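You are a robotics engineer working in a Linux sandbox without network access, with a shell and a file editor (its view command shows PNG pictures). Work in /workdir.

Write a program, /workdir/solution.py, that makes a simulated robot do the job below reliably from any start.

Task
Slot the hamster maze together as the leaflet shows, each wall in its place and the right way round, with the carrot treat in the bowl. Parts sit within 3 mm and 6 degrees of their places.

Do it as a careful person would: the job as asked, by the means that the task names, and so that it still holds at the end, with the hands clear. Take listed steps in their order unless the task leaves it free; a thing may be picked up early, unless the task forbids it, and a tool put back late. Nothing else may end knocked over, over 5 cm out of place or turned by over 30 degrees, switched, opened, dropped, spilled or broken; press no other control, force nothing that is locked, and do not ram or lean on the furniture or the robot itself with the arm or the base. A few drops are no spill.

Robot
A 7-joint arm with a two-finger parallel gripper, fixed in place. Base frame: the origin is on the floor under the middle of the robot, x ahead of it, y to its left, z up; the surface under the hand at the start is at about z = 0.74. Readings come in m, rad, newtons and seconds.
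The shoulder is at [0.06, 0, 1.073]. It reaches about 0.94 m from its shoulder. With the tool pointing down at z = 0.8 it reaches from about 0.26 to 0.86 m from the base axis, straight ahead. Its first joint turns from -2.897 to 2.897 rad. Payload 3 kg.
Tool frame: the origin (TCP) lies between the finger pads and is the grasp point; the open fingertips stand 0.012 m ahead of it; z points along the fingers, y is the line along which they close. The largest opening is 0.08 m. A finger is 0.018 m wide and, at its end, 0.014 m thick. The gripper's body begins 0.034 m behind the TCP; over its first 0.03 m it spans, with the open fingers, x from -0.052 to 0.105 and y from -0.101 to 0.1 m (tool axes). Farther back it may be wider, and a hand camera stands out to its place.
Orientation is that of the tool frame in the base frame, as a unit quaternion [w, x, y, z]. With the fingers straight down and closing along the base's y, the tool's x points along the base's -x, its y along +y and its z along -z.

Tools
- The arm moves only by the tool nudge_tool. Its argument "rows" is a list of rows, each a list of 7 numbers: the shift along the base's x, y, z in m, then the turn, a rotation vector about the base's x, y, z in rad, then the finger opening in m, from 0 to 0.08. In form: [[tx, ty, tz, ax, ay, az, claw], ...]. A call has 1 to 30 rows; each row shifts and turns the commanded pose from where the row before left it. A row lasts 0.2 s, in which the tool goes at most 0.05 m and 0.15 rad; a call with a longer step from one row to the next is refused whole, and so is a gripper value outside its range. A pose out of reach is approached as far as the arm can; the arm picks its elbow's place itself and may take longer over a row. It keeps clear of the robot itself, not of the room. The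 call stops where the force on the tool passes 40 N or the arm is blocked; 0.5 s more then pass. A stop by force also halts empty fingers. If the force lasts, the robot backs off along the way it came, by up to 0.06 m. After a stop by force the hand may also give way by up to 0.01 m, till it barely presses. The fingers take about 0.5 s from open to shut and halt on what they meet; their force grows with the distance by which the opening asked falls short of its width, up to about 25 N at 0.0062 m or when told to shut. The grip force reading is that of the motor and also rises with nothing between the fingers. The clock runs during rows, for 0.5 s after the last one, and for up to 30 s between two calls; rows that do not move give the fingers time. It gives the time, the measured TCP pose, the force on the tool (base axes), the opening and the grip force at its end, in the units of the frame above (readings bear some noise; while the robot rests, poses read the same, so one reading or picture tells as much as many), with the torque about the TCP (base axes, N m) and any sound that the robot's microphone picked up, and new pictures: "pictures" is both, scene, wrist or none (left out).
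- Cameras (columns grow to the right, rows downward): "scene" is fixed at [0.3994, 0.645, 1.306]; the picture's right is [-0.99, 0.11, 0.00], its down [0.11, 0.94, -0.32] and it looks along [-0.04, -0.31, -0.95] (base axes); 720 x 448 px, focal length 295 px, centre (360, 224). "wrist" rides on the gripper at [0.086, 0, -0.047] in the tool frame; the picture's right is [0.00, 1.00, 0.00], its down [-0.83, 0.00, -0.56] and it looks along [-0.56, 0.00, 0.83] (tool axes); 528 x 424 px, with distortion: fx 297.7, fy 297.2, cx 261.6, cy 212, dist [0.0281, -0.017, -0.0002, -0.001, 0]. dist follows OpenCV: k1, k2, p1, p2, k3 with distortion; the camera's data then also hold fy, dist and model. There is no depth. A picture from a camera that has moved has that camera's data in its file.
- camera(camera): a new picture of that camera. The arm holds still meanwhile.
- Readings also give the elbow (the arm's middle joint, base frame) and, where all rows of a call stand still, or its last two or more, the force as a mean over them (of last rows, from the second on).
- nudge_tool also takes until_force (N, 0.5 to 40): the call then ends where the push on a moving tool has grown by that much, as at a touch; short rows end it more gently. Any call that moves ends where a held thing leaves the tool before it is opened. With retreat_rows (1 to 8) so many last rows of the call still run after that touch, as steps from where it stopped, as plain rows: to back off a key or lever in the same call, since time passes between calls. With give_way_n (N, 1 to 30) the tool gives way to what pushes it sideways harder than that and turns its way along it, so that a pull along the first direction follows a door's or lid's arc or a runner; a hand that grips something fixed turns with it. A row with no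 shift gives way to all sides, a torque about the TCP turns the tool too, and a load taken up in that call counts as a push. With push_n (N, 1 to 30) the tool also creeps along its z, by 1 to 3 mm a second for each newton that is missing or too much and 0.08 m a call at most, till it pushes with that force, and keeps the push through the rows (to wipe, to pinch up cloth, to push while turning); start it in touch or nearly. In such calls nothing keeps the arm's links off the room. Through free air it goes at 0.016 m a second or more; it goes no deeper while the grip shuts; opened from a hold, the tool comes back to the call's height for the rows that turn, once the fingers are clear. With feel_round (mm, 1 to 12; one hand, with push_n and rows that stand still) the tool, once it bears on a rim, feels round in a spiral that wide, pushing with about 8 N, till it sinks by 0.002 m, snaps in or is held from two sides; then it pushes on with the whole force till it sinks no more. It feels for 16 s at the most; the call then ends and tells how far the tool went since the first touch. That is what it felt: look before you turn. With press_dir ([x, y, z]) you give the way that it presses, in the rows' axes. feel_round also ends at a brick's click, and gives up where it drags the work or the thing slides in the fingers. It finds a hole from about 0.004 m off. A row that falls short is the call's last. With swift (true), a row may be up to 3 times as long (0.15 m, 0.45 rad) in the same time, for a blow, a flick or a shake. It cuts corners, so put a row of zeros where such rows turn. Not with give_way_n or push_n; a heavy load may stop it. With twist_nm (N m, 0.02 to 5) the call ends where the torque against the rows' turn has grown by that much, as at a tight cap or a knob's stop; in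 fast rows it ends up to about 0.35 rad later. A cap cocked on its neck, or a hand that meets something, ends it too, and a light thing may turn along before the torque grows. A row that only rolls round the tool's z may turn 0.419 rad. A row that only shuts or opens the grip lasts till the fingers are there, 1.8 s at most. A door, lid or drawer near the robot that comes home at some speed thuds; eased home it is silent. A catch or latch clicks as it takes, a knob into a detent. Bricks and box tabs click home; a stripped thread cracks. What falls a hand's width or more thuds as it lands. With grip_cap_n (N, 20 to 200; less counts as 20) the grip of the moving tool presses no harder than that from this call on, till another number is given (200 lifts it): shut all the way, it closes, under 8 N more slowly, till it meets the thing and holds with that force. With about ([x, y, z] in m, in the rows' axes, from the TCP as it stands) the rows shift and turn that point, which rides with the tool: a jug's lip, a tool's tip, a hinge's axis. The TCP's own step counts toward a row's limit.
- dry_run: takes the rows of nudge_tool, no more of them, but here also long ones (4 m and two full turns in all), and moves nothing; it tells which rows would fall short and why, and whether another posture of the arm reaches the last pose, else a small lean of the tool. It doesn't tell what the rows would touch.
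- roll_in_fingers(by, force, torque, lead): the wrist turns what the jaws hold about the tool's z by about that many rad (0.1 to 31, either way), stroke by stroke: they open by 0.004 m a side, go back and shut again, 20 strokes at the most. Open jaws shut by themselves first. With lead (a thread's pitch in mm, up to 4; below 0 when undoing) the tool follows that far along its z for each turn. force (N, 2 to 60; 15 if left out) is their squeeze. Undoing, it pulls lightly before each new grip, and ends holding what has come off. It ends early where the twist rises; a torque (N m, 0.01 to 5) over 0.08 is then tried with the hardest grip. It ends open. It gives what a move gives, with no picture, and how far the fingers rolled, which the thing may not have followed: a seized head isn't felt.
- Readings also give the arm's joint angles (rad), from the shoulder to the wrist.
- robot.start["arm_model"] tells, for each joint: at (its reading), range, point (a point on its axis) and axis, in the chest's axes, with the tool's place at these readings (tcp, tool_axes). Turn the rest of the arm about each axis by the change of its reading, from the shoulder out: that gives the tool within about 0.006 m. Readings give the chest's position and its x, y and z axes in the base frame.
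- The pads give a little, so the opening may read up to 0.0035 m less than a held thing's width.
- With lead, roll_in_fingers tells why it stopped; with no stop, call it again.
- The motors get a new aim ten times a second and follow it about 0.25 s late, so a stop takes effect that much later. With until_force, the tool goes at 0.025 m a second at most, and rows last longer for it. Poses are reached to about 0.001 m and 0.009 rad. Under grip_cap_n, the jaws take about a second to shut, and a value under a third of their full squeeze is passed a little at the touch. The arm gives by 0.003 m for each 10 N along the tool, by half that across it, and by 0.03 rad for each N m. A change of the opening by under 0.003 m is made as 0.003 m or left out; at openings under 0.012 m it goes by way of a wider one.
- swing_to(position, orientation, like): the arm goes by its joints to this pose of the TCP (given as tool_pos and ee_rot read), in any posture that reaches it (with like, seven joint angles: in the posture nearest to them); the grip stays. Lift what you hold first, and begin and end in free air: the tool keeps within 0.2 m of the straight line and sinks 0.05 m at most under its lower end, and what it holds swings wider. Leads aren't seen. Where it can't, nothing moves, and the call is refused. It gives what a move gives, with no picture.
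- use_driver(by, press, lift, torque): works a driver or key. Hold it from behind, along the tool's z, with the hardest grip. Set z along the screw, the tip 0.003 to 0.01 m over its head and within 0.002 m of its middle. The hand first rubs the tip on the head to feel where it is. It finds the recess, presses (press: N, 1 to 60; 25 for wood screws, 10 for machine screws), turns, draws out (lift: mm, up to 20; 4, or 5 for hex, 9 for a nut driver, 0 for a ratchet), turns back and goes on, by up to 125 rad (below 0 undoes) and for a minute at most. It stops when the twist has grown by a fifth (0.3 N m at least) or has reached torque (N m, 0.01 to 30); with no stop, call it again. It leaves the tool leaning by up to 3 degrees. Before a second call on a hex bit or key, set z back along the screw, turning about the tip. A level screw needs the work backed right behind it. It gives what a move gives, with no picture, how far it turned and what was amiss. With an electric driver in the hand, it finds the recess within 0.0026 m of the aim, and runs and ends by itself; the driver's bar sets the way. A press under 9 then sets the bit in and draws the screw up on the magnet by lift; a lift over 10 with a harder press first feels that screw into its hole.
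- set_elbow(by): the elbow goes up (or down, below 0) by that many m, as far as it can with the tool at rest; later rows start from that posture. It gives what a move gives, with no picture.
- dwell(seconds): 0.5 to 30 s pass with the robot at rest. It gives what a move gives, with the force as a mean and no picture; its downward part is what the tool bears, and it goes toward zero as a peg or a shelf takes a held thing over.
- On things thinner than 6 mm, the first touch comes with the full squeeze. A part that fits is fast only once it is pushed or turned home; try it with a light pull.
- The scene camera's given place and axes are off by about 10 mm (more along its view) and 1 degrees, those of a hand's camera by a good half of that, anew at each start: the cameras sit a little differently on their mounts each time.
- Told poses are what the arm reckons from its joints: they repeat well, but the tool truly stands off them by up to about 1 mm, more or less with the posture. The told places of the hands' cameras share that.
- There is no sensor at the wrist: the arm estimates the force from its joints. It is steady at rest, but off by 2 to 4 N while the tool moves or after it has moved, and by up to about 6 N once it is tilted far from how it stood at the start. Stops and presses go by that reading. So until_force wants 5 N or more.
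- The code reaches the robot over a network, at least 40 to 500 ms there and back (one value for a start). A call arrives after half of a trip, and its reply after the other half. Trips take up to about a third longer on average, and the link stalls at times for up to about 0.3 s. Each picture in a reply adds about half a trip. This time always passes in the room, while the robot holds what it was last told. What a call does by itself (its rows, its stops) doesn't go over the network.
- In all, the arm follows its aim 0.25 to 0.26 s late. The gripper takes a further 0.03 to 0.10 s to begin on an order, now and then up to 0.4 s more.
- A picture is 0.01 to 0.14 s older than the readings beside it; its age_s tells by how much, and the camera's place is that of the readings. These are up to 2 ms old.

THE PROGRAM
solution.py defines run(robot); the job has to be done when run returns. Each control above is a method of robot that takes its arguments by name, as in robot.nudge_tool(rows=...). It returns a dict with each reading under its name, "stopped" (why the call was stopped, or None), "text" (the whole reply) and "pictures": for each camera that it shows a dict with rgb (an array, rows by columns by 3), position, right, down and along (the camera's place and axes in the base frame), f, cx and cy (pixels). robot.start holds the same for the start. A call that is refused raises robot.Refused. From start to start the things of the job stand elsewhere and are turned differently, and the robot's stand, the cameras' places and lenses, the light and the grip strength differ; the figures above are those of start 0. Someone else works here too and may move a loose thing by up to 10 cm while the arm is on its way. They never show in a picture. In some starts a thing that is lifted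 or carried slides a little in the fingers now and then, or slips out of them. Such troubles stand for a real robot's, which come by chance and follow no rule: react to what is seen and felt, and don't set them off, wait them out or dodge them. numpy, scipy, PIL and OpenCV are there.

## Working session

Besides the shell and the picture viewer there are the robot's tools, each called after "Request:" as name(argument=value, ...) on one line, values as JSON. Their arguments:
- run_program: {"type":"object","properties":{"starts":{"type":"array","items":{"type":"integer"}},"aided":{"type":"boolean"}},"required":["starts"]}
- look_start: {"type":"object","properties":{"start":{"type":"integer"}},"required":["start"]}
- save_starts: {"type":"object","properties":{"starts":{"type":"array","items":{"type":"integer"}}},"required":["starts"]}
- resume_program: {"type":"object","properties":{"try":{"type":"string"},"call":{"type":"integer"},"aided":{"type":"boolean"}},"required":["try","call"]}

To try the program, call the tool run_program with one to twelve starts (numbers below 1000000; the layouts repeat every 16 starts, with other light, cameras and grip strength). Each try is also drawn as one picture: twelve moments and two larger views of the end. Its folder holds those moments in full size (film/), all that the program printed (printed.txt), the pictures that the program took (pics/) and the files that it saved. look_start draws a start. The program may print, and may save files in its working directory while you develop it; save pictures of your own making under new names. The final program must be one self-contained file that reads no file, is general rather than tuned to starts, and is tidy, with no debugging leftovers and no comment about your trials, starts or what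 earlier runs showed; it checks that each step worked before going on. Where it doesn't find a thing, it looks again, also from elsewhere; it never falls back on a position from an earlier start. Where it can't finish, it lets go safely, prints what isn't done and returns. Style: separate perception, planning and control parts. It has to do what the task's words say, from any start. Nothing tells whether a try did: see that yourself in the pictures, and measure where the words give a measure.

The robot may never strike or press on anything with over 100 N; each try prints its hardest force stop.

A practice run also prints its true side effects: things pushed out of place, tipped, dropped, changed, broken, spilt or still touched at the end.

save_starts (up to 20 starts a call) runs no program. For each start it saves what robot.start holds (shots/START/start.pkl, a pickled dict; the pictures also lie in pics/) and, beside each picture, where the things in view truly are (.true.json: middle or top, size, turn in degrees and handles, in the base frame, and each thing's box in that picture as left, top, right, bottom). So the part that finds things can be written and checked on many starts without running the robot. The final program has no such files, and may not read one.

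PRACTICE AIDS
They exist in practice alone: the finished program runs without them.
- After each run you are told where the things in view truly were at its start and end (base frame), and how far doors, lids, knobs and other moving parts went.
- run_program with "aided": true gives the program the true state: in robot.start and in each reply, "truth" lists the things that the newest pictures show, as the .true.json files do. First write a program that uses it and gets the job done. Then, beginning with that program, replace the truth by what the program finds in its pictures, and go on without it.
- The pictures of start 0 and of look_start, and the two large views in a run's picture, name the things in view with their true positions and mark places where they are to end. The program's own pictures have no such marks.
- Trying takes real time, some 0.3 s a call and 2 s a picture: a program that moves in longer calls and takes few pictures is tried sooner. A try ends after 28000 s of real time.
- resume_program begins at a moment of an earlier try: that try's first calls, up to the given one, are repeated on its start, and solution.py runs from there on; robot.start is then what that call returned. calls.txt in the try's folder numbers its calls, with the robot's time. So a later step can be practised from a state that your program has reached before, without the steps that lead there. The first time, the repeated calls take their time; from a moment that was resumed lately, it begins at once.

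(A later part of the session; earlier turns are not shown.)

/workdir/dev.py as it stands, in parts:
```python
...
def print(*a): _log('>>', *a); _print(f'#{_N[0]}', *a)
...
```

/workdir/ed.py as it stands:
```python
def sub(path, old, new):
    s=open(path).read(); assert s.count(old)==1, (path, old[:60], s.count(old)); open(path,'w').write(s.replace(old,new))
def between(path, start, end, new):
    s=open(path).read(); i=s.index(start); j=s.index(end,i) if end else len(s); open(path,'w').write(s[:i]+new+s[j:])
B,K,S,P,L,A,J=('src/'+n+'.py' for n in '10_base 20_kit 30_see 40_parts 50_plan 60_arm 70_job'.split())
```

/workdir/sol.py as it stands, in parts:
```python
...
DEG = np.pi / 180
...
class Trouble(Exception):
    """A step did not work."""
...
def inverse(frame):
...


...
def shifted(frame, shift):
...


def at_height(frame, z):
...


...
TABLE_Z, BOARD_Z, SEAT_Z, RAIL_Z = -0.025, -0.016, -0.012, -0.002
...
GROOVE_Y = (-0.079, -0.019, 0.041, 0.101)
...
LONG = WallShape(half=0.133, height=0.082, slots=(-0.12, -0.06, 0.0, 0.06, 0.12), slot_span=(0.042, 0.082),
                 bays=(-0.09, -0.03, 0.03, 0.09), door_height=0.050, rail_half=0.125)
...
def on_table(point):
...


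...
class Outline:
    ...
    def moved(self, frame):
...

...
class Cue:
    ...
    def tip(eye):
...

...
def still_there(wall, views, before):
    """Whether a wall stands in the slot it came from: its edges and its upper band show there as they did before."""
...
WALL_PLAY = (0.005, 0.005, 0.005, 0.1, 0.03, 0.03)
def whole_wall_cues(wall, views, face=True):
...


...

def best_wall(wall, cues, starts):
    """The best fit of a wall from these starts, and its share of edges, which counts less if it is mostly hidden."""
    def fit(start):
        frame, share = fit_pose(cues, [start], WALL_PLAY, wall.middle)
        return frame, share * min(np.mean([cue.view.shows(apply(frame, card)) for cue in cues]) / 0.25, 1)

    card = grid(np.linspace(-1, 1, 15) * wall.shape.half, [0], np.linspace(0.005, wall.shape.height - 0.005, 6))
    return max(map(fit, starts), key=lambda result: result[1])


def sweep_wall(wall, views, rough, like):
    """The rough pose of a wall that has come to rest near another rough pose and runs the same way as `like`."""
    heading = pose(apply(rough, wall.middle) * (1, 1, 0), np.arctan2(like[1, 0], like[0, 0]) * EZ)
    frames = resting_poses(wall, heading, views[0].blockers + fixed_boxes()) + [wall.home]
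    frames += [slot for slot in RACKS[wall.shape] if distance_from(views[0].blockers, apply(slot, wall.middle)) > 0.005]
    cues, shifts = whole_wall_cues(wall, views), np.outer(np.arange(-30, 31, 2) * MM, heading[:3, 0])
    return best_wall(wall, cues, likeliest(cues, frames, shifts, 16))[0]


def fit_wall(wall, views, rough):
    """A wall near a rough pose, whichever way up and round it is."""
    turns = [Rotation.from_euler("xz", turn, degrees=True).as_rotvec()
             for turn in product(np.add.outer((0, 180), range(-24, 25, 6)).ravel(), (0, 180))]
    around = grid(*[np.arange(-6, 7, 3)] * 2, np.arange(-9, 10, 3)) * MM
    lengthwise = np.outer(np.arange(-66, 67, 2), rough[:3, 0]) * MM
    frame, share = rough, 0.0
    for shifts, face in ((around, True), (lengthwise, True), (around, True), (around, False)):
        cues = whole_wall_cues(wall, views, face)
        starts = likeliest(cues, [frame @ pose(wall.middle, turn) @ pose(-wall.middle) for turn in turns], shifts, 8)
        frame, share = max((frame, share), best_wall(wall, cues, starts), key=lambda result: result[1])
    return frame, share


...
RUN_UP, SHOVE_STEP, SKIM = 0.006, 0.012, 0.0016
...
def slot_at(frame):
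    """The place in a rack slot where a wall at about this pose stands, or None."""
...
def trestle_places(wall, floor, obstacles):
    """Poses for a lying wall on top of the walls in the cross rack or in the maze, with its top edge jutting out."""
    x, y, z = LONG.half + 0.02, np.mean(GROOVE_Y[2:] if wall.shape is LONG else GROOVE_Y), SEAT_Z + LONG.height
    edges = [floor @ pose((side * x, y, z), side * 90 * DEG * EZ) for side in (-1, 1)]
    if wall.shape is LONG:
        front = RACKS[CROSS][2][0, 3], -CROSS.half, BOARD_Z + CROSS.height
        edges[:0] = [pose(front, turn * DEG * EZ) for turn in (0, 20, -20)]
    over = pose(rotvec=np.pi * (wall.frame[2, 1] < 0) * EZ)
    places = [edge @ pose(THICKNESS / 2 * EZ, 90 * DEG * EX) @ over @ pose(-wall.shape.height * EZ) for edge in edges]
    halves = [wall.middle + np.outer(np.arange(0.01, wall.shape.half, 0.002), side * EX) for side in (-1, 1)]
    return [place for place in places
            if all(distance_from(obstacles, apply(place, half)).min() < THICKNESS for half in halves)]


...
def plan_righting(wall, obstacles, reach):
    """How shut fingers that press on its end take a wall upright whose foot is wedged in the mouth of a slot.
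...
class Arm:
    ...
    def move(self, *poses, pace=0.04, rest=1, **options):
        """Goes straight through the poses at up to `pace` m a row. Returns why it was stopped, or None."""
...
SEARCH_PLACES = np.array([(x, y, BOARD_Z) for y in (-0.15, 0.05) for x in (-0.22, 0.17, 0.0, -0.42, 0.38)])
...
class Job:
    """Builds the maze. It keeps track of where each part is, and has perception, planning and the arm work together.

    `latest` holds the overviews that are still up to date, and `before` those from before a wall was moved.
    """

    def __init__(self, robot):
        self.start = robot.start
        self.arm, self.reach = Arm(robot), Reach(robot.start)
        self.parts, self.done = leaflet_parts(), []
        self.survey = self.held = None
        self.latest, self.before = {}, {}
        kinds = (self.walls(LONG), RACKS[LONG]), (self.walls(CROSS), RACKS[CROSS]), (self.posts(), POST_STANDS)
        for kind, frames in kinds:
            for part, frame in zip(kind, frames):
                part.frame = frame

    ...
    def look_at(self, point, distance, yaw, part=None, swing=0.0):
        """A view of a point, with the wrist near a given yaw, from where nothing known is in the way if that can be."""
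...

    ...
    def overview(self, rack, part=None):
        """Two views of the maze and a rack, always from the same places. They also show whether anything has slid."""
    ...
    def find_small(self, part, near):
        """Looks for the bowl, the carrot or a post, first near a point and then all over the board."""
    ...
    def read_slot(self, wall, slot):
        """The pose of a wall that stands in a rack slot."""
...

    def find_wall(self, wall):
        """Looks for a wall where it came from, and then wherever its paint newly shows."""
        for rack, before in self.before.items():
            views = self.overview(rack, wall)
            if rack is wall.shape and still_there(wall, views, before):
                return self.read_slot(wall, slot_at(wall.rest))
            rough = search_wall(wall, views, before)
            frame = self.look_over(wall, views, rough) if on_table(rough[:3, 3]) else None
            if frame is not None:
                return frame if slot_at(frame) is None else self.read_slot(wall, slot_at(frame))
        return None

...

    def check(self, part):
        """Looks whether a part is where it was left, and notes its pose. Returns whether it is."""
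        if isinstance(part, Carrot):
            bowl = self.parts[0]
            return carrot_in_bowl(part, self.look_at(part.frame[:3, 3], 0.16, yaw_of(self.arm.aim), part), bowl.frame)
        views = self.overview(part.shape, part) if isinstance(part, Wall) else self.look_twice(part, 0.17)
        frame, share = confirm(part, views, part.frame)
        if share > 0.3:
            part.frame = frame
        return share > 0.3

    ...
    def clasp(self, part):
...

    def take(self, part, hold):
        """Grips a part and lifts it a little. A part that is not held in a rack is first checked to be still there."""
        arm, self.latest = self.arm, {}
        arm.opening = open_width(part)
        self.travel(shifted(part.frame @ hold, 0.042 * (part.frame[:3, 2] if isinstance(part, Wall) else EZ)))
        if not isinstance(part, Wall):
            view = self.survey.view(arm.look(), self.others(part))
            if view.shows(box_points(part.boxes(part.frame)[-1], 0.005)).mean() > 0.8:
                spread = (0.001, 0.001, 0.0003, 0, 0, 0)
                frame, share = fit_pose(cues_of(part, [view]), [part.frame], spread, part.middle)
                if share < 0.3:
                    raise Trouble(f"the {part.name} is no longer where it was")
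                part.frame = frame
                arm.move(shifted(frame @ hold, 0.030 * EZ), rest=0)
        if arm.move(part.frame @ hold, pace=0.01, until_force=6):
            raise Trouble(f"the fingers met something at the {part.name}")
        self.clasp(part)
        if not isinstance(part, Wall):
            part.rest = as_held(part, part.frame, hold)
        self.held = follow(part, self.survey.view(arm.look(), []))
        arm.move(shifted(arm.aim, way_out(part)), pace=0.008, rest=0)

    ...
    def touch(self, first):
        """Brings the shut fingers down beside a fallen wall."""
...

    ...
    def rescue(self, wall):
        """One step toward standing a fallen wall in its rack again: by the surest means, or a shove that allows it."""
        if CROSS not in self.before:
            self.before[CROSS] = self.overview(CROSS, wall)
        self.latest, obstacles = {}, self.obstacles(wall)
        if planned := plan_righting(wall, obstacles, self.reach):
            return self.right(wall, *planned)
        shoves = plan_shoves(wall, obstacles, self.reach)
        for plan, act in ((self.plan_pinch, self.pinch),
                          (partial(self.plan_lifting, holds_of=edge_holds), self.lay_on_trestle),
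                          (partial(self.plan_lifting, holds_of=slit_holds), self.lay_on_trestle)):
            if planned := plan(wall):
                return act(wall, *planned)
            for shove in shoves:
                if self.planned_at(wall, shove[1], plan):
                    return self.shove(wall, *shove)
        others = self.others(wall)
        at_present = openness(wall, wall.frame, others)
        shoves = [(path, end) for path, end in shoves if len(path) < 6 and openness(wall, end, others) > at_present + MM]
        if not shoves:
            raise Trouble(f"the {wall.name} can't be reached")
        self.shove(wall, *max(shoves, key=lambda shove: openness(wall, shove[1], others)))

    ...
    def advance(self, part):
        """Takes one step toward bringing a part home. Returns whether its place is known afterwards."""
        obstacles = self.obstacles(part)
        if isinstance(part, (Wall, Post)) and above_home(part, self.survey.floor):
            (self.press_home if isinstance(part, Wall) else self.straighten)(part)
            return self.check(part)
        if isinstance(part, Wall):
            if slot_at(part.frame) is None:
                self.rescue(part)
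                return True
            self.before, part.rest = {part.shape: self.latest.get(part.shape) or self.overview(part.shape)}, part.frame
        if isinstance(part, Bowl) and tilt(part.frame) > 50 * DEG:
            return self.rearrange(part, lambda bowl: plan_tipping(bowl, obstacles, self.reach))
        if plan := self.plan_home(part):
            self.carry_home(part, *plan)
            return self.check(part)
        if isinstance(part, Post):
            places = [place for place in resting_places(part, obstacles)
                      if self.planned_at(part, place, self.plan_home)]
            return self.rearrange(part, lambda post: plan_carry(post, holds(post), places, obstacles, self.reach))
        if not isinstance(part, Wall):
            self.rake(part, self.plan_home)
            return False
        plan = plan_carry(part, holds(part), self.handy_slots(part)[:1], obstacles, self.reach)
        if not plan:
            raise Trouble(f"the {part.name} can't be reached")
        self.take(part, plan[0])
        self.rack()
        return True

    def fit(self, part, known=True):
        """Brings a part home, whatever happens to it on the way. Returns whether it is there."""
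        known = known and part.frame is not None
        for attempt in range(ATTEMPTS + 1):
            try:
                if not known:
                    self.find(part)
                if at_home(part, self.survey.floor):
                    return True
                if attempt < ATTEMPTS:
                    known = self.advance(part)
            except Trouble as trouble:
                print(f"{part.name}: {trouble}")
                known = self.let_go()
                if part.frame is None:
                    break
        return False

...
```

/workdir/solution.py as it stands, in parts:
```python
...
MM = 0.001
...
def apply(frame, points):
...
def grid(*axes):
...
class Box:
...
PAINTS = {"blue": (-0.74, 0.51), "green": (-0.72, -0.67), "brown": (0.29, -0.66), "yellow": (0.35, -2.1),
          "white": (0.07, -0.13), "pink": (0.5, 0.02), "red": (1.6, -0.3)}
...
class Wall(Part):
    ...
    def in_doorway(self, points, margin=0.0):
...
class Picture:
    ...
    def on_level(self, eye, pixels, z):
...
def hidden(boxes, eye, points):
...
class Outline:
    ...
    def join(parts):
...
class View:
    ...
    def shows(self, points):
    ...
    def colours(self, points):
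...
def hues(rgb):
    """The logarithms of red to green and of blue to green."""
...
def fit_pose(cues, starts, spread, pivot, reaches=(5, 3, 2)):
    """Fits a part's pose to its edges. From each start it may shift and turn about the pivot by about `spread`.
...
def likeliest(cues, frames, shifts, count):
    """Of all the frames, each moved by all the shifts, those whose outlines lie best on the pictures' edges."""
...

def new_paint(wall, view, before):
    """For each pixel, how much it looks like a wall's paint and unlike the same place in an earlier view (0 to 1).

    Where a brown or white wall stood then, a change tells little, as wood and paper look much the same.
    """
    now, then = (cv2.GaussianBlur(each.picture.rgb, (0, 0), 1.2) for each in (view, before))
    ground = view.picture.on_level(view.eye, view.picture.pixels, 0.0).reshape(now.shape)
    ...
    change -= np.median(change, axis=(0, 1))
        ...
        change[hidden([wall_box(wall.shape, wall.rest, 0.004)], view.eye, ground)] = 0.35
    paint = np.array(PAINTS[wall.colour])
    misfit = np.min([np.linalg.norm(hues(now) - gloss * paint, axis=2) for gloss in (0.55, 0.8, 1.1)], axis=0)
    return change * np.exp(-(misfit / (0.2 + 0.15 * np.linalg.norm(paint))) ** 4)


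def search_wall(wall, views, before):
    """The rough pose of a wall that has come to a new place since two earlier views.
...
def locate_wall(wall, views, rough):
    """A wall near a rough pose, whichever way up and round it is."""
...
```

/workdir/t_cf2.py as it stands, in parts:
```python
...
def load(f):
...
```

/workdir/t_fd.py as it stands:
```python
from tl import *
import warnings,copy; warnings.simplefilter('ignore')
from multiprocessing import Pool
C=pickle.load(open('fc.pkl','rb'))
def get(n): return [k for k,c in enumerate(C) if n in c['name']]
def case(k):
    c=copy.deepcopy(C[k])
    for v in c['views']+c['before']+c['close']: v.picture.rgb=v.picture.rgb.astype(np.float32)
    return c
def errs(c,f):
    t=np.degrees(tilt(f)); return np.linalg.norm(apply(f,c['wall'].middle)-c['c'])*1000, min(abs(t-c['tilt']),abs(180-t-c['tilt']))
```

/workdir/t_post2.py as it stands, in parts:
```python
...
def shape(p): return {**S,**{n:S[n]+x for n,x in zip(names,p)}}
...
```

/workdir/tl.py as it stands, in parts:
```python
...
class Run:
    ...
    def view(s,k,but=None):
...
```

```bash
cd /workdir && cp -r src old/src_ctx16a && python - <<'E'
from ed import *
sub(P,'''def new_paint(wall, view, before):''','''def painted(wall, rgb):
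    """How much colours look like a wall's paint (0 to 1)."""
    paint = np.array(PAINTS[wall.colour])
    misfit = np.min([np.linalg.norm(hues(rgb) - gloss * paint, axis=-1) for gloss in (0.55, 0.8, 1.1)], axis=0)
    return np.exp(-(misfit / (0.2 + 0.15 * np.linalg.norm(paint))) ** 4)


def new_paint(wall, view, before):''')
sub(P,'''    paint = np.array(PAINTS[wall.colour])
    misfit = np.min([np.linalg.norm(hues(now) - gloss * paint, axis=2) for gloss in (0.55, 0.8, 1.1)], axis=0)
    return change * np.exp(-(misfit / (0.2 + 0.15 * np.linalg.norm(paint))) ** 4)
''','''    return change * painted(wall, now)
''')
between(P,'def best_wall(','def sweep_wall','''def card_shown(wall, views, frame):
    """The share of a wall's card that the views show, and the share of that which looks like its paint."""
    card = grid(np.linspace(-0.95, 0.95, 15) * wall.shape.half, [0], np.linspace(0.005, wall.shape.height - 0.005, 6))
    card = apply(frame, card[~wall.in_doorway(card, 0.002)])
    paints = np.concatenate([painted(wall, view.colours(card))[view.shows(card)] for view in views])
    return len(paints) / (len(views) * len(card)), paints.sum() / max(len(paints), 1)


def best_wall(wall, views, cues, starts):
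    """A wall's best fit from these starts, and its share of edges, which counts less where little of its paint shows."""
    def fit(start):
        frame, share = fit_pose(cues, [start], WALL_PLAY, wall.middle)
        return frame, share * np.minimum(np.divide(card_shown(wall, views, frame), (0.25, 0.6)), 1).prod()

    return max(map(fit, starts), key=lambda result: result[1])


''')
sub(P,'''    cues, shifts = whole_wall_cues(wall, views), np.outer(np.arange(-30, 31, 2) * MM, heading[:3, 0])
    return best_wall(wall, cues, likeliest(cues, frames, shifts, 16))[0]''','''    frames = [frame for frame in frames if card_shown(wall, views, frame)[1] > 0.45] or [rough]
    cues, shifts = whole_wall_cues(wall, views), np.outer(np.arange(-30, 31, 2) * MM, heading[:3, 0])
    return best_wall(wall, views, cues, likeliest(cues, frames, shifts, 16))[0]''')
sub(P,"best_wall(wall, cues, starts), key","best_wall(wall, views, cues, starts), key")
E
cat tl.py | head -20; cat build.sh
cat > t_fj.py <<'E'
from t_fd import *
def one(k):
    c=case(k); w=c['wall']; V=c['views']+c['close']; t0=time.time()
    rough=search_wall(w,c['views'],c['before']); f,s=locate_wall(w,V[:4],rough); e=errs(c,f)
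    out=f"{c['name']:19s}t{c['tilt']:<4}{len(V)} "+'%.0f/%.0f -> %.0f/%.0f:%.2f'%(*errs(c,rough),*e,s)+' (%.2f %.2f)'%card_shown(w,V[:4],f)
    bad=e[0]>3.5 or e[1]>5 or s<.65 or (f[2,2]<-.5)!=(c['tilt']>120)
    if bad and len(V)>4: f,s=locate_wall(w,V,rough); out+=' -> %.0f/%.0f:%.2f'%(*errs(c,f),s)+' (%.2f %.2f)'%card_shown(w,V,f)
    return bad,out+f" up{f[2,2]:.1f} {time.time()-t0:.0f}s",s,card_shown(w,V[:4],f),f,rough,k
if __name__=='__main__':
    K=[k for k,c in enumerate(C) if not c['home']] if len(sys.argv)<2 else sum((get(n) for n in sys.argv[1:]),[])
    R=Pool(2).map(one,K,1); print('\n'.join(r[1] for r in R if r[0])); print(len(R),sorted(round(float(r[2]),2) for r in R if not r[0]))
    print(sorted((round(float(r[3][1]),2),C[r[6]]['name']) for r in R if not r[0])[:12])
    if len(sys.argv)<2: pickle.dump(R,open('fj.pkl','wb'))
E
./build.sh >/dev/null; cp old/solution_plain_052.py solution.py; (OMP_NUM_THREADS=1 python t_fj.py > fj2.txt 2>&1 &) ; sleep 2; echo started
```

```text
import pickle,json,glob,time,sys,numpy as np
from sol import *
from PIL import Image
np.set_printoptions(precision=2,suppress=True,linewidth=170)
LAY={0:(-127,-614,-45),1:(-127,-714,-45),2:(-127,-564,-90),3:(-177,-664,-45),4:(-277,-664,-45),5:(-227,-664,-45),6:(-227,-664,-45),7:(-177,-664,-45),8:(-227,-664,-45),9:(-127,-614,-45),10:(-177,-614,-45),11:(-127,-614,-45),12:(-127,-664,-45),13:(-77,-614,-90),14:(-227,-614,-45),15:(-127,-614,-45)}
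def trueboard(i):
    x,y,a=LAY[i%16]; return pose((0,0,.765),a*DEG*EZ)@pose((-x*MM,-y*MM,0))
def err(T,ref=np.eye(4)):
    d,r=difference(inverse(ref)@T,np.eye(4)); return np.r_[d*1000,r/DEG]
class Run:
    def __init__(s,name):
        s.dir=glob.glob(f'/workdir/runs/{name}*')[0]; d=pickle.load(open(s.dir+'/log.pkl','rb')); s.log=d['log']
        s.sv=Survey.__new__(Survey); s.sv.floor=np.eye(4); s.sv.skew=np.zeros(3); s.sv.__dict__.update(d['survey']); s.start=int(s.dir.split('start')[-1].split('_')[0])
    def pic(s,k):
        e=s.log[k]; p=dict(list(e['pictures'].values())[0]); p['rgb']=cv2.imdecode(p['rgb'],1); return Picture(p,e['gap'])
    def parts(s,k):
        P=leaflet_parts()
        F=list(s.log[k]['frames'])
        if F[9][0]!=P[9].name: F[9],F[10]=F[10],F[9]
        for p,(n,f) in zip(P,F): p.frame=f
#!/bin/sh
cd /workdir; cat src/[0-9]*.py > sol.py; cp sol.py solution.py
[ "$1" = dev ] && cat dev.py >> solution.py
python -c "import solution"
started
```

```bash
cd /workdir && cat dev.py dev_slip.py && cat sl.sh && cat src/60_arm.py
```

```text
# ---- development log (not part of the final program)
import pickle as _pickle, time as _time, base64 as _b64, traceback as _tb
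np.set_printoptions(precision=1, suppress=True, linewidth=190)
_BEFORE = [None]; _LAST = [0]; _STATE = {}; _RESUME = None; _LOG = []; _JOB = [None]; _N = [0]; _TXT = []; _TRUTH = {}; _SUM = []
_print = print
def _log(*a): _TXT.append(' '.join(str(x) for x in a))
def print(*a): _log('>>', *a); _print(f'#{_N[0]}', *a)
def _r(T, ref=None):
    d, r = difference(T, np.eye(4) if ref is None else ref); return f"{d*1000} {r/DEG}"
def _truth(part):
    arm = _JOB[0].arm; reply = arm.robot.last
    c = [t for t in reply.get('truth') or [] if all(w in t['name'] for w in part.name.split()) and 'centre' in t]
    if not c or part.frame is None: return ''
    ref = apply(part.frame, part.middle)
    t = min(c, key=lambda t: np.linalg.norm(apply(inverse(arm.frame), t['centre']) - ref))
    return f"TRUE c{apply(inverse(arm.frame), t['centre'])*1000} yaw {t['yaw']-np.arctan2(arm.frame[1,0],arm.frame[0,0])/DEG:.0f} tilt {t['tilt']} z{(np.array(t['foot_top_z'])-.765)*1000}"
def _p(part, frame=None):
    frame = part.frame if frame is None else frame
    if frame is None: return 'None'
    return f"c{apply(frame, part.middle)*1000} yaw {np.arctan2(frame[1,0],frame[0,0])/DEG:.1f} roll {np.arctan2(frame[2,1],frame[2,2])/DEG:.1f} pitch {-np.arcsin(frame[2,0])/DEG:.1f}"
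class _Robot:
    def __init__(self, robot):
        self._r = robot; self.start = robot.start; self.last = {}; self.Refused = robot.Refused
        if _RESUME: self.start = {**_pickle.loads(_b64.b64decode(_RESUME))['start'], **robot.start}
    def __getattr__(self, name):
        f = getattr(self._r, name)
        def call(**k):
            job = _JOB[0]
            _STATE[_N[0]] = dict(frames=[(p.frame, p.rest, p in job.done) for p in job.parts], held=job.held is not None, floor=job.survey and job.survey.floor, before=_BEFORE[0], board=job.arm.frame)
            rep = f(**k); _N[0] += 1
            if name == 'camera':
                self.last = rep
                d = {c: {**p, 'rgb': cv2.imencode('.png', np.asarray(p['rgb'], np.uint8))[1]} for c, p in rep['pictures'].items()}
                _LOG.append(dict(n=_N[0], pictures=d, truth=rep.get('truth'), gap=job.arm.gap, held=job.held and (job.held.part.name, job.held.in_hand), frames=[(p.name, p.frame) for p in job.parts], floor=job.survey and job.survey.floor, board=job.arm.frame))
                _LAST[0] = len(_LOG) - 1
            elif name != 'dry_run':
                A = job.arm; T = inverse(A.frame) @ turned(tool_pose(rep), A.skew)
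                extra = [l[:100] for l in rep['text'].split('\n') if 'sound' in l or 'hear' in l or 'reach' in l]
                _log(f"   #{_N[0]} {name[:5]} t{rep['clock']:.0f} at{T[:3,3]*1000} off{_r(T, A.aim)} F{A.frame[:3,:3].T@rep['contact_force']} gap {rep['finger_gap']*1000:.1f} q3 {rep['joint angles'][2]:.2f} w{rep['joint angles'][4]:.1f},{rep['joint angles'][5]:.1f}", ('TOUCH' if 'changed by as much' in (rep['stopped'] or '') else (rep['stopped'] or '').replace('stopped in ','')[:45]), *extra)
            return rep
        return call
def _wrap(cls, name, after=None, before=None):
    f = cls[name] if isinstance(cls, dict) else getattr(cls, name)
    def g(self, *a, **k):
        if before: before(self, *a, **k)
        r = f(self, *a, **k)
        if after: after(self, r, *a, **k)
        return r
    if isinstance(cls, dict): cls[name] = g
    else: setattr(cls, name, g)
def _after_measure(self, r, view): _log(f"  pic{len(_LOG)-1} measure {r} slid {_r(self.in_hand, self.gripped)}")
_wrap(HeldRound, 'measure', _after_measure); _wrap(HeldWall, 'measure', _after_measure)
_wrap(Job, 'sight_load', lambda self, r: _log('  sight', _p(self.held.part), _truth(self.held.part)))
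def _before_fit(self, part, *a): _log(f'== {part.name} (call {_N[0]})'); _SUM.append(_N[0])
_wrap(Job, 'overview', lambda self, r, *a: _log(f' overview pics {len(_LOG)-2} {len(_LOG)-1}'))
_wrap(Job, 'fit', before=_before_fit)
_wrap(Job, 'take', before=lambda self, part, hold: _log(f" take {_p(part)} hold {hold[:3,3]*1000} lean {np.arcsin(-hold[2,0])/DEG:.0f}", _truth(part)))
_wrap(Job, 'find', lambda self, r, part: _log(f" found pic{len(_LOG)-1} {_p(part)}", _truth(part)))
_wrap(globals(), 'confirm', lambda part, r, *a: _log(f" confirm pic{len(_LOG)-1} {part.name} {r[1]:.2f} {_p(part, r[0])}", _truth(part)))
for _f in ('locate_bowl', 'locate_carrot', 'locate_post'):
    _wrap(globals(), _f, lambda part, r, *a: _log(f" locate pic{len(_LOG)-1} {r[1]:.2f} {_p(part, r[0])}"))
_wrap(globals(), 'carrot_in_bowl', lambda part, r, *a: _log(f" carrot in bowl pic{len(_LOG)-1} {r}", _truth(part)))
_wrap(Job, 'find_maze_floor', lambda self, r: _log('board', _r(self.survey.board), 'quality', round(self.survey.quality, 2), 'mount', _r(self.survey.mount, MOUNT), 'skew', np.round(self.survey.skew / DEG, 2).tolist()))
_wrap(Job, 'read_rack', lambda self, r, shape: _log('rack', [(w.colour, np.round(w.frame[:2, 3] * 1000, 1).tolist(), round(np.arctan2(w.frame[1,0], w.frame[0,0]) / DEG)) for w in self.walls(shape)]))
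def _init(self, r, robot):
    _JOB[0] = self
    if _RESUME:
        st = _pickle.loads(_b64.b64decode(_RESUME)); _N[0] = st['call']
        self.survey = Survey.__new__(Survey); self.survey.skew = np.zeros(3); self.survey.__dict__.update(st['survey']); self.arm.skew = self.survey.skew; self.set_board(self.survey.board)
        for p, (f, rest, d) in zip(self.parts, st['frames']):
            p.frame, p.rest = f, rest
            if d: self.done.append(p)
        self.prepare = lambda: None
        if st.get('before'):
            k = next(k for k, p in enumerate(self.parts) if p not in self.done); w = self.parts[k]; w.rest = st['before']['frames'][k][0]
            pics = [Picture({**l['pictures']['wrist'], 'rgb': cv2.imdecode(l['pictures']['wrist']['rgb'], 1)}, l['gap']) for l in st['before']['logs']]
            self.before = {w.shape: [self.survey.view(p, self.others(w)) for p in pics]}
_wrap(Job, '__init__', _init)
_wrap(Survey, 'slid_to', lambda self, r, views, last, o: r is last or _log(' ' + o.__name__[:5], 'moved', _r(r)))
_wrap(globals(), 'place_in_slot', lambda views, r, *a: _log(f" in slot pic{len(_LOG)-1} {r[0][:3,3]*1000} {r[1]:.2f}"))
_wrap(Job, 'rises', lambda self, r, goal: _log('  rises', r * 1000))
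_wrap(Job, 'press_home', lambda self, r, wall: _log(' pressed', _p(wall)))
_wrap(Job, 'rack', before=lambda self: _log(' rack'))
_run = run
def run(robot):
    t0 = _time.time()
    try: _run(_Robot(robot))
    except Exception: print(_tb.format_exc()[-700:])
    finally:
        sv = _JOB[0].survey
        _pickle.dump(dict(start={k: _JOB[0].start[k] for k in ('arm_model', 'chest position')}, log=_LOG, state=_STATE, survey=sv and dict(board=sv.board, mount=sv.mount, skew=sv.skew, edge_bias=sv.edge_bias)), open('log.pkl', 'wb'))
        open('log.txt', 'w').write('\n'.join(_TXT) + '\n')
        _print('calls', np.diff(_SUM + [_N[0]]).tolist(), 'pics', len(_LOG), 'real', round(_time.time() - t0))
_wrap(Job, 'rake', lambda self, r, part, plan: _log(' raked', _p(part)), before=lambda self, part, plan: _log(' rake', _p(part)))
_wrap(globals(), 'search_wall', lambda w, r, *a: _log(f' search pic{len(_LOG)-1} {_p(w, r)}'))
_wrap(globals(), 'locate_wall', lambda w, r, *a: _log(f' locate pic{len(_LOG)-1} {r[1]:.2f} {_p(w, r[0])}'))
_wrap(Job, 'pinch', before=lambda self, wall, tool, o, hold: _log(' pinch', _p(wall), _truth(wall), f"hold{hold[:3,3]*1000} roll {np.arccos(-tool[2,2])/DEG:.0f}"))
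_wrap(Job, 'lay_on_trestle', before=lambda self, wall, t, h, w, p: _log(' trestle', _r(t), f"hold{h[:3,3]*1000} width {w*1000:.0f} tilt {np.arccos(min(1,abs(h[1,2])))/DEG:.0f} to {_p(wall, p)}"))
_wrap(globals(), 'way_up', lambda t, r, *a: r.any() and _log(' aside', r * 1000))
_wrap(Job, 'shove', before=lambda self, wall, a, end: _log(' shove', _p(wall), 'to', _p(wall, end), 'tool', _r(a[0])))
_wrap(Job, 'right', before=lambda self, wall, a, way: _log(' right', _p(wall), 'tool', _r(a[0]), 'to', a[-1][:3, 3] * 1000))
# practice only: lets walls go on purpose, to exercise the recovery
_DROPPED = []; _rng = [None]
_carry_home = Job.carry_home
def _dropping(self, part, hold, goal):
    if _rng[0] is None: _rng[0] = np.random.default_rng(int(abs(self.arm.frame[0, 3]) * 1e7) % 100000 + SEED)
    rng = _rng[0]
    if not isinstance(part, Wall) or part in _DROPPED or rng.random() > (0.8 if part.colour == 'brown' else 0.45):
        _DROPPED.append(part); return _carry_home(self, part, hold, goal)
    _DROPPED.append(part); self.take(part, hold); arm = self.arm
    way = self.way_to(shifted(goal, (part.entry + self.held.sag + 0.01) * EZ) @ inverse(self.held.in_hand))
    lengths = np.cumsum([np.linalg.norm(difference(b, a)[0]) for a, b in pairwise([arm.aim] + way)])
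    at = rng.uniform(0.05, lengths[0] + 0.03) if rng.random() < 0.85 else rng.uniform(lengths[0], lengths[-1])
    k = min(int(np.searchsorted(lengths, at)), len(way) - 1); a = ([arm.aim] + way)[k]; u = 1 - (lengths[k] - at) / (lengths[k] - ([0] + list(lengths))[k] + 1e-9)
    d, r = difference(way[k], a); off = rng.normal(size=3) * 0.002 * (1, 1, 0)
    arm.move(*way[:k], shifted(turned(a, u * r, a[:3, 3]), u * d + off), rest=0)
    arm.opening = 0.014; arm.move(rest=3); arm.grip(0.0)
    raise Trouble(f"LET GO at {arm.tool[:3, 3] * 1000}")
Job.carry_home = _dropping
_fit = Job.fit
def _fit2(self, part, *a): return True if isinstance(part, Post) else _fit(self, part, *a)
Job.fit = _fit2; Job.recheck_posts = lambda self: None
#!/bin/bash
# short log from a call number on: sl.sh try from [to]
awk -v a=$2 -v b=${3:-9999} '/^   #/{n=substr($1,2)+0} n>=a && n<=b' runs/$1/log.txt | grep -v "^   #\|measure\|sight\|rises\|overview" | sed 's/TRUE c/T/; s/ tilt.*//; s/  */ /g' | cut -c1-${W:-140}
# ----------------------------------------------------------------------------------------------
# Control
# ----------------------------------------------------------------------------------------------

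class Arm:
    """Moves the tool. Poses and forces are in `frame`: the base frame at first, later the board's.

    `skew` is the turn by which the tool stands off its told poses. `commanded` is a told pose in the base frame.
    """

    GIVE, TURN_A_ROW, OUT_OF_REACH = 0.0004, 0.14, "out of reach"

    def __init__(self, robot):
        self.robot, self.reply = robot, robot.start
        self.frame, self.skew = np.eye(4), np.zeros(3)
        self.commanded = tool_pose(self.reply)
        self.opening = min(self.reply["finger_gap"], 0.08)

    @property
    def tool(self):
        return inverse(self.frame) @ turned(tool_pose(self.reply), self.skew)

    @property
    def aim(self):
        return inverse(self.frame) @ turned(self.commanded, self.skew)

    @property
    def force(self):
        return self.frame[:3, :3].T @ self.reply.get("mean force", self.reply["contact_force"])

    @property
    def gap(self):
        return self.reply["finger_gap"]

    @property
    def joints(self):
        return np.array(self.reply["joint angles"])

    def as_told(self, target):
        return turned(self.frame @ target, -self.skew)

    def call(self, control, **arguments):
        try:
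            return control(**arguments)
        except self.robot.Refused as refusal:
            self.commanded = tool_pose(self.reply)
            raise Trouble(f"the robot refused a call ({refusal})") from refusal

    def move(self, *poses, pace=0.04, rest=1, **options):
        """Goes straight through the poses at up to `pace` m a row. Returns why it was stopped, or None."""
        rows = []
        for goal in map(self.as_told, poses):
            shift, rotvec = difference(goal, self.commanded)
            count = max(1, int(np.ceil(max(np.linalg.norm(shift) / pace, np.linalg.norm(rotvec) / self.TURN_A_ROW))))
            shares = np.r_[0.5, np.ones(count - 1), 0.5] / count if count > 1 else [1.0]
            rows += [[*(share * shift), *(share * rotvec), self.opening] for share in shares]
            self.commanded = goal
        rows = np.array(rows + [[0] * 6 + [self.opening]] * rest, float)
        for part in np.array_split(rows, -(-len(rows) // 30)):
            self.reply = self.call(self.robot.nudge_tool, rows=part.tolist(), **options)
            stopped = self.reply["stopped"] or (self.OUT_OF_REACH if self.OUT_OF_REACH in self.reply["text"] else None)
            if stopped:
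                self.commanded = tool_pose(self.reply)
                if "left the tool" in stopped:
                    raise Trouble("it slipped out of the fingers")
                return stopped
        return None

    def swing(self, target, joints):
        """Goes to a pose by the joints, into the posture that is nearest to the given one."""
        goal = self.as_told(target)
        x, y, z, w = Rotation.from_matrix(goal[:3, :3]).as_quat().tolist()
        self.reply = self.call(self.robot.swing_to, position=goal[:3, 3].tolist(), orientation=[w, x, y, z],
                               like=joints.tolist())
        self.commanded = tool_pose(self.reply)

    def lower(self, z, force=6.0, pace=0.005):
        """Goes straight down to a height, or until the tool meets something. Returns whether it met something."""
        return bool(self.move(at_height(self.aim, z), pace=pace, until_force=force))

    def rub(self, poses, force, way=-EZ):
        """Goes through the poses while it presses one way with a steady force."""
        way = self.frame[:3, :3] @ way
        self.move(*poses, push_n=force, press_dir=way.tolist(), rest=2)
        self.commanded = shifted(tool_pose(self.reply), force * self.GIVE * way)

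    def press(self, force):
        self.rub([self.aim] * 8, force)

    def grip(self, opening):
        self.opening = opening
        return self.move()

    def settle(self):
        """In free air: brings the elbow back up if it has wandered aside, and the tool to its aim if it has drifted."""
        if abs(self.joints[2]) > 0.7:
            self.reply = self.call(self.robot.set_elbow, by=0.2)
        aim, (shift, turn) = self.aim, difference(self.aim, self.tool)
        if np.linalg.norm(shift) > 0.0015 or np.linalg.norm(turn) > 0.7 * DEG:
            self.commanded = tool_pose(self.reply)
            self.move(aim, rest=2)

    def look(self):
        return Picture(self.call(self.robot.camera, camera="wrist")["pictures"]["wrist"], self.gap)
```

```bash
cd /workdir && python - <<'E'
from ed import *
between(J,'    def find_wall(self, wall):','    def check(self, part):','''    def find_wall(self, wall, last):
        """Looks for a wall in the slot it came from, wherever its paint newly shows, and where it may have fallen."""
        for rack, before in self.before.items():
            views = self.overview(rack, wall)
            if rack is wall.shape and not self.missed and still_there(wall, views, before):
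                return slot_at(wall.rest)
            if (frame := self.look_over(wall, views, search_wall(wall, views, before))) is not None:
                return frame
        for rough in (at_height(last, BOARD_Z), wall.rest, wall.home):
            if (frame := self.look_over(wall, [], rough)) is not None:
                return frame
        return None

    def look_over(self, wall, views, rough):
        """The pose of a wall that is near a rough pose, from these views and closer ones, or None."""
        middle = apply(rough, wall.middle)
        for yaw, enough in ((30, 0.65), (-60, 0.5)) if on_table(middle) else ():
            views = views + [self.look_at(middle, 0.27, yaw * DEG, wall, swing * DEG) for swing in (-22, 22)]
            frame, share = locate_wall(wall, views, rough)
            if share > enough:
                return frame
        return None

    def find(self, part):
        """Finds a part again, beginning where it was last seen."""
        last, part.frame = part.frame, None
        if isinstance(part, Wall):
            frame = self.find_wall(part, last)
            racked = frame is not None and slot_at(frame) is not None
            part.frame = self.read_slot(part, slot_at(frame)) if racked else frame
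        elif last is None:
            part.frame = self.find_small(part, SEARCH_PLACES[int(isinstance(part, Carrot))])
        else:
            self.overview(LONG)
            part.frame = self.find_small(part, apply(last, part.middle))
        if part.frame is None:
            raise Trouble(f"the {part.name} was not found")

''')
sub(J,'''    `latest` holds the overviews that are still up to date, and `before` those from before a wall was moved.
''','''    `latest` holds the overviews that are still up to date, and `before` those from before a wall was moved.
    `missed` tells that the fingers did not get hold of the part that they last went for.
''')
sub(J,'''        self.latest, self.before = {}, {}
''','''        self.latest, self.before, self.missed, self.rightings = {}, {}, False, 0
''')
sub(J,'''        if arm.move(part.frame @ hold, pace=0.01, until_force=6):
            raise Trouble(f"the fingers met something at the {part.name}")
        self.clasp(part)
''','''        self.missed = True
        if arm.move(part.frame @ hold, pace=0.01, until_force=6):
            raise Trouble(f"the fingers met something at the {part.name}")
        self.clasp(part)
        self.missed = False
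''')
sub(J,'''            self.before, part.rest = {part.shape: self.latest.get(part.shape) or self.overview(part.shape)}, part.frame
''','''            if not self.before or abs((inverse(part.rest) @ part.frame)[1, 3]) > 0.01:
                self.before = {part.shape: self.latest.get(part.shape) or self.overview(part.shape)}
            part.rest = part.frame
''')
sub(J,'''        known = known and part.frame is not None
''','''        known, self.before, self.rightings = known and part.frame is not None, {}, 0
''')
sub(J,'''        if planned := plan_righting(wall, obstacles, self.reach):
''','''        if self.rightings < 2 and (planned := plan_righting(wall, obstacles, self.reach)):
''')
sub(J,'''        arm = self.arm
        self.touch(shifted(arc[0], -RUN_UP * way))
''','''        arm = self.arm
        self.rightings += 1
        self.touch(shifted(arc[0], -RUN_UP * way))
''')
sub(L,'''    x, y, z = LONG.half + 0.02, np.mean(GROOVE_Y[2:] if wall.shape is LONG else GROOVE_Y), SEAT_Z + LONG.height
''','''    x, z = LONG.half + 0.02, SEAT_Z + LONG.height
    y = np.mean(GROOVE_Y[2:]) if wall.shape is LONG else np.mean(GROOVE_Y) - 0.007
''')
sub(L,'''    """Poses for a lying wall on top of the walls in the cross rack or in the maze, with its top edge jutting out."""
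''','''    """Poses for a lying wall on top of the walls in the cross rack or in the maze, with its top edge jutting out.

    A cross wall lies a little off the maze's middle, where its slits would let it tip.
    """
''')
E
sleep 420; cat fj2.txt
```

```text
(no output)
```

```bash
cd /workdir && python - <<'E'
from ed import *
sub(J,'''            frame = self.find_wall(part, last)
''','''            frame, self.missed = self.find_wall(part, last), False
''')
E
sleep 500; cat fj2.txt; ps aux | grep t_fj | head -3
```

```text
055_0 green long   t5   6 6/4 -> 1/0:0.54 (1.00 0.95) -> 1/0:0.54 (1.00 0.91) up1.0 84s
055_0 red cross    t15  6 16/2 -> 5/2:0.62 (0.57 0.91) -> 5/2:0.60 (0.51 0.92) up1.0 98s
055_13 white cross t21  6 5/19 -> 2/4:0.61 (0.97 0.96) -> 4/1:0.65 (0.96 0.95) up0.9 99s
055_13 red cross   t40  4 17/15 -> 5/0:0.73 (0.55 0.94) up0.8 10s
055_13 brown cross t0   6 33/25 -> 1/0:0.49 (0.83 0.91) -> 1/0:0.69 (0.86 0.93) up1.0 73s
055_14 red cross   t40  4 16/15 -> 4/1:0.71 (0.63 0.92) up0.8 11s
055_3 brown cross  t0   6 3/6 -> 2/1:0.57 (1.00 0.96) -> 2/1:0.55 (1.00 0.97) up1.0 67s
055_9 green long   t5   6 3/3 -> 2/0:0.58 (1.00 0.97) -> 2/0:0.60 (1.00 0.96) up1.0 82s
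059_0 green long   t0   2 21/20 -> 4/1:0.57 (0.97 0.87) up1.0 23s
059_11 brown long  t32  6 46/30 -> 4/0:0.72 (1.00 0.97) -> 1/3:0.67 (0.99 0.96) up0.8 99s
059_13 brown long  t33  4 43/31 -> 5/3:0.65 (1.00 0.98) up0.8 50s
059_14 brown long  t90  6 47/58 -> 72/83:0.39 (0.28 0.84) -> 2/1:0.79 (0.82 0.98) up-0.0 95s
059_5 blue long    t1   6 1/4 -> 2/0:0.58 (0.99 0.97) -> 2/0:0.59 (0.99 0.96) up1.0 87s
059_9 red cross    t40  4 21/15 -> 4/1:0.71 (0.56 0.94) up0.8 28s
61 [0.68, 0.68, 0.69, 0.71, 0.71, 0.72, 0.73, 0.74, 0.74, 0.74, 0.76, 0.76, 0.77, 0.78, 0.78, 0.78, 0.78, 0.79, 0.8, 0.8, 0.8, 0.8, 0.8, 0.81, 0.81, 0.81, 0.81, 0.82, 0.82, 0.82, 0.82, 0.83, 0.84, 0.84, 0.85, 0.85, 0.86, 0.86, 0.86, 0.86, 0.89, 0.89, 0.9, 0.9, 0.91, 0.91, 0.93]
[(0.84, '055_5 blue long'), (0.88, '055_5 brown long'), (0.89, '055_4 brown cross'), (0.94, '059_4 red cross'), (0.95, '055_11 brown cross'), (0.95, '059_7 brown long'), (0.96, '055_13 pink cross'), (0.96, '055_4 blue long'), (0.96, '055_4 brown long'), (0.96, '059_0 blue long'), (0.96, '059_4 brown long'), (0.97, '055_0 white cross')]
agent    10951  0.0  0.0   4320  2584 ?        S    11:26   0:00 grep t_fj
```

```bash
cd /workdir && python - <<'E'
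from ed import *
sub(P,"(0.25, 0.6)), 1)","(0.25, 0.75)), 1)")
sub(P,"frame)[1] > 0.45] or [rough]","frame)[1] > 0.55] or [rough]")
E
./build.sh; cp old/solution_plain_052.py solution.py
cat > t_ff.py <<'E'
from t_fd import *
def stats(w,views,before):
    out=[]
    for v,b in zip(views,before):
        p=new_paint(w,v,b); ground=v.picture.on_level(v.eye,v.picture.pixels,BOARD_Z).reshape(v.picture.rgb.shape)
        near=hidden([Box.between((-w.shape.half,-.1,0),(w.shape.half,.1,w.shape.height),w.rest)],v.eye,ground)&~hidden(v.blockers,v.eye,ground)
        stood=hidden([Box.between((-w.shape.half-.04,-.006,0),(w.shape.half+.04,.006,w.shape.height+.004),w.rest)],v.eye,ground)
        m=ndimage.binary_opening((p>.6)&near&~stood,iterations=2)
        out.append(m.sum()/near.sum())
    return still_there(w,views,before),np.round(out,2)
def one(k):
    c=case(k); return stats(c['wall'],c['views'],c['before'])
if __name__=='__main__':
    K=range(len(C)); R=Pool(2).map(one,K,1)
    for k in K:
        if C[k]['home'] or R[k][0]: print(C[k]['name'],'HOME' if C[k]['home'] else 'fallen',C[k]['tilt'],*R[k])
    C.clear()
    for c in pickle.load(open('fw.pkl','rb')):
        r=stats(c['wall'],c['views'],c['before'])
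        if not c['fallen'] or r[0]: print(c['name'],c['fallen'],*r)
E
OMP_NUM_THREADS=1 python t_ff.py
```

```text
055_1 brown long HOME 0 True [0.   0.02]
055_1 white cross HOME 0 True [0. 0.]
055_1 brown cross HOME 0 True [0. 0.]
055_10 blue long HOME 0 True [0. 0.]
055_10 brown long HOME 0 True [0. 0.]
055_10 green long HOME 0 True [0. 0.]
055_10 red cross HOME 0 True [0. 0.]
055_11 blue long HOME 0 True [0. 0.]
055_11 yellow long HOME 0 True [0. 0.]
055_13 blue long HOME 1 True [0. 0.]
055_13 brown long HOME 0 True [0. 0.]
055_14 white cross HOME 0 True [0. 0.]
055_3 green long HOME 0 True [0. 0.]
055_3 pink cross HOME 0 True [0. 0.]
059_0 brown cross HOME 1 True [0. 0.]
059_1 blue long HOME 0 True [0. 0.]
059_10 brown cross fallen 34 True [0.22 0.02]
059_13 blue long HOME 2 True [0. 0.]
059_2 brown long HOME 0 True [0.   0.01]
059_2 yellow long HOME 2 True [0. 0.]
059_4 brown cross fallen 90 True [0.26 0.16]
059_9 blue long HOME 2 True [0. 0.]
023_102 blue long 49 False True [0. 0.]
036_28 blue long 24 False True [0. 0.]
041_28 green long 49 False True [0. 0.]
042_127 pink cross 128 False True [0. 0.]
042_130 blue long 30 False True [0. 0.]
043_147 brown cross 83 False True [0. 0.]
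044_145 yellow long 64 False True [0. 0.]
044_145 red cross 84 False True [0. 0.]
053_184 green long 53 False True [0. 0.]
053_184 brown cross 88 False True [0.03 0.  ]
053_190 brown long 50 False True [0.04 0.1 ]
053_190 green long 75 False True [0. 0.]
053_190 green long 88 False True [0. 0.]
053_190 green long 100 False True [0. 0.]
053_190 green long 108 False False [0.02 0.  ]
053_193 brown cross 86 False True [0.02 0.  ]
054_199 green long 51 False True [0. 0.]
054_201 brown long 41 False True [0. 0.]
054_201 red cross 87 False True [0. 0.]
054_202 brown cross 82 False True [0. 0.]
```

```bash
cd /workdir && python lint.py 120; ./build.sh dev; (echo; echo "SEED = 2"; cat dev_slip.py) >> solution.py
```

```text
unused run
local likeliest {'row'}
local measure {'view'}
long [(1106, 121), (2581, 121)]
```

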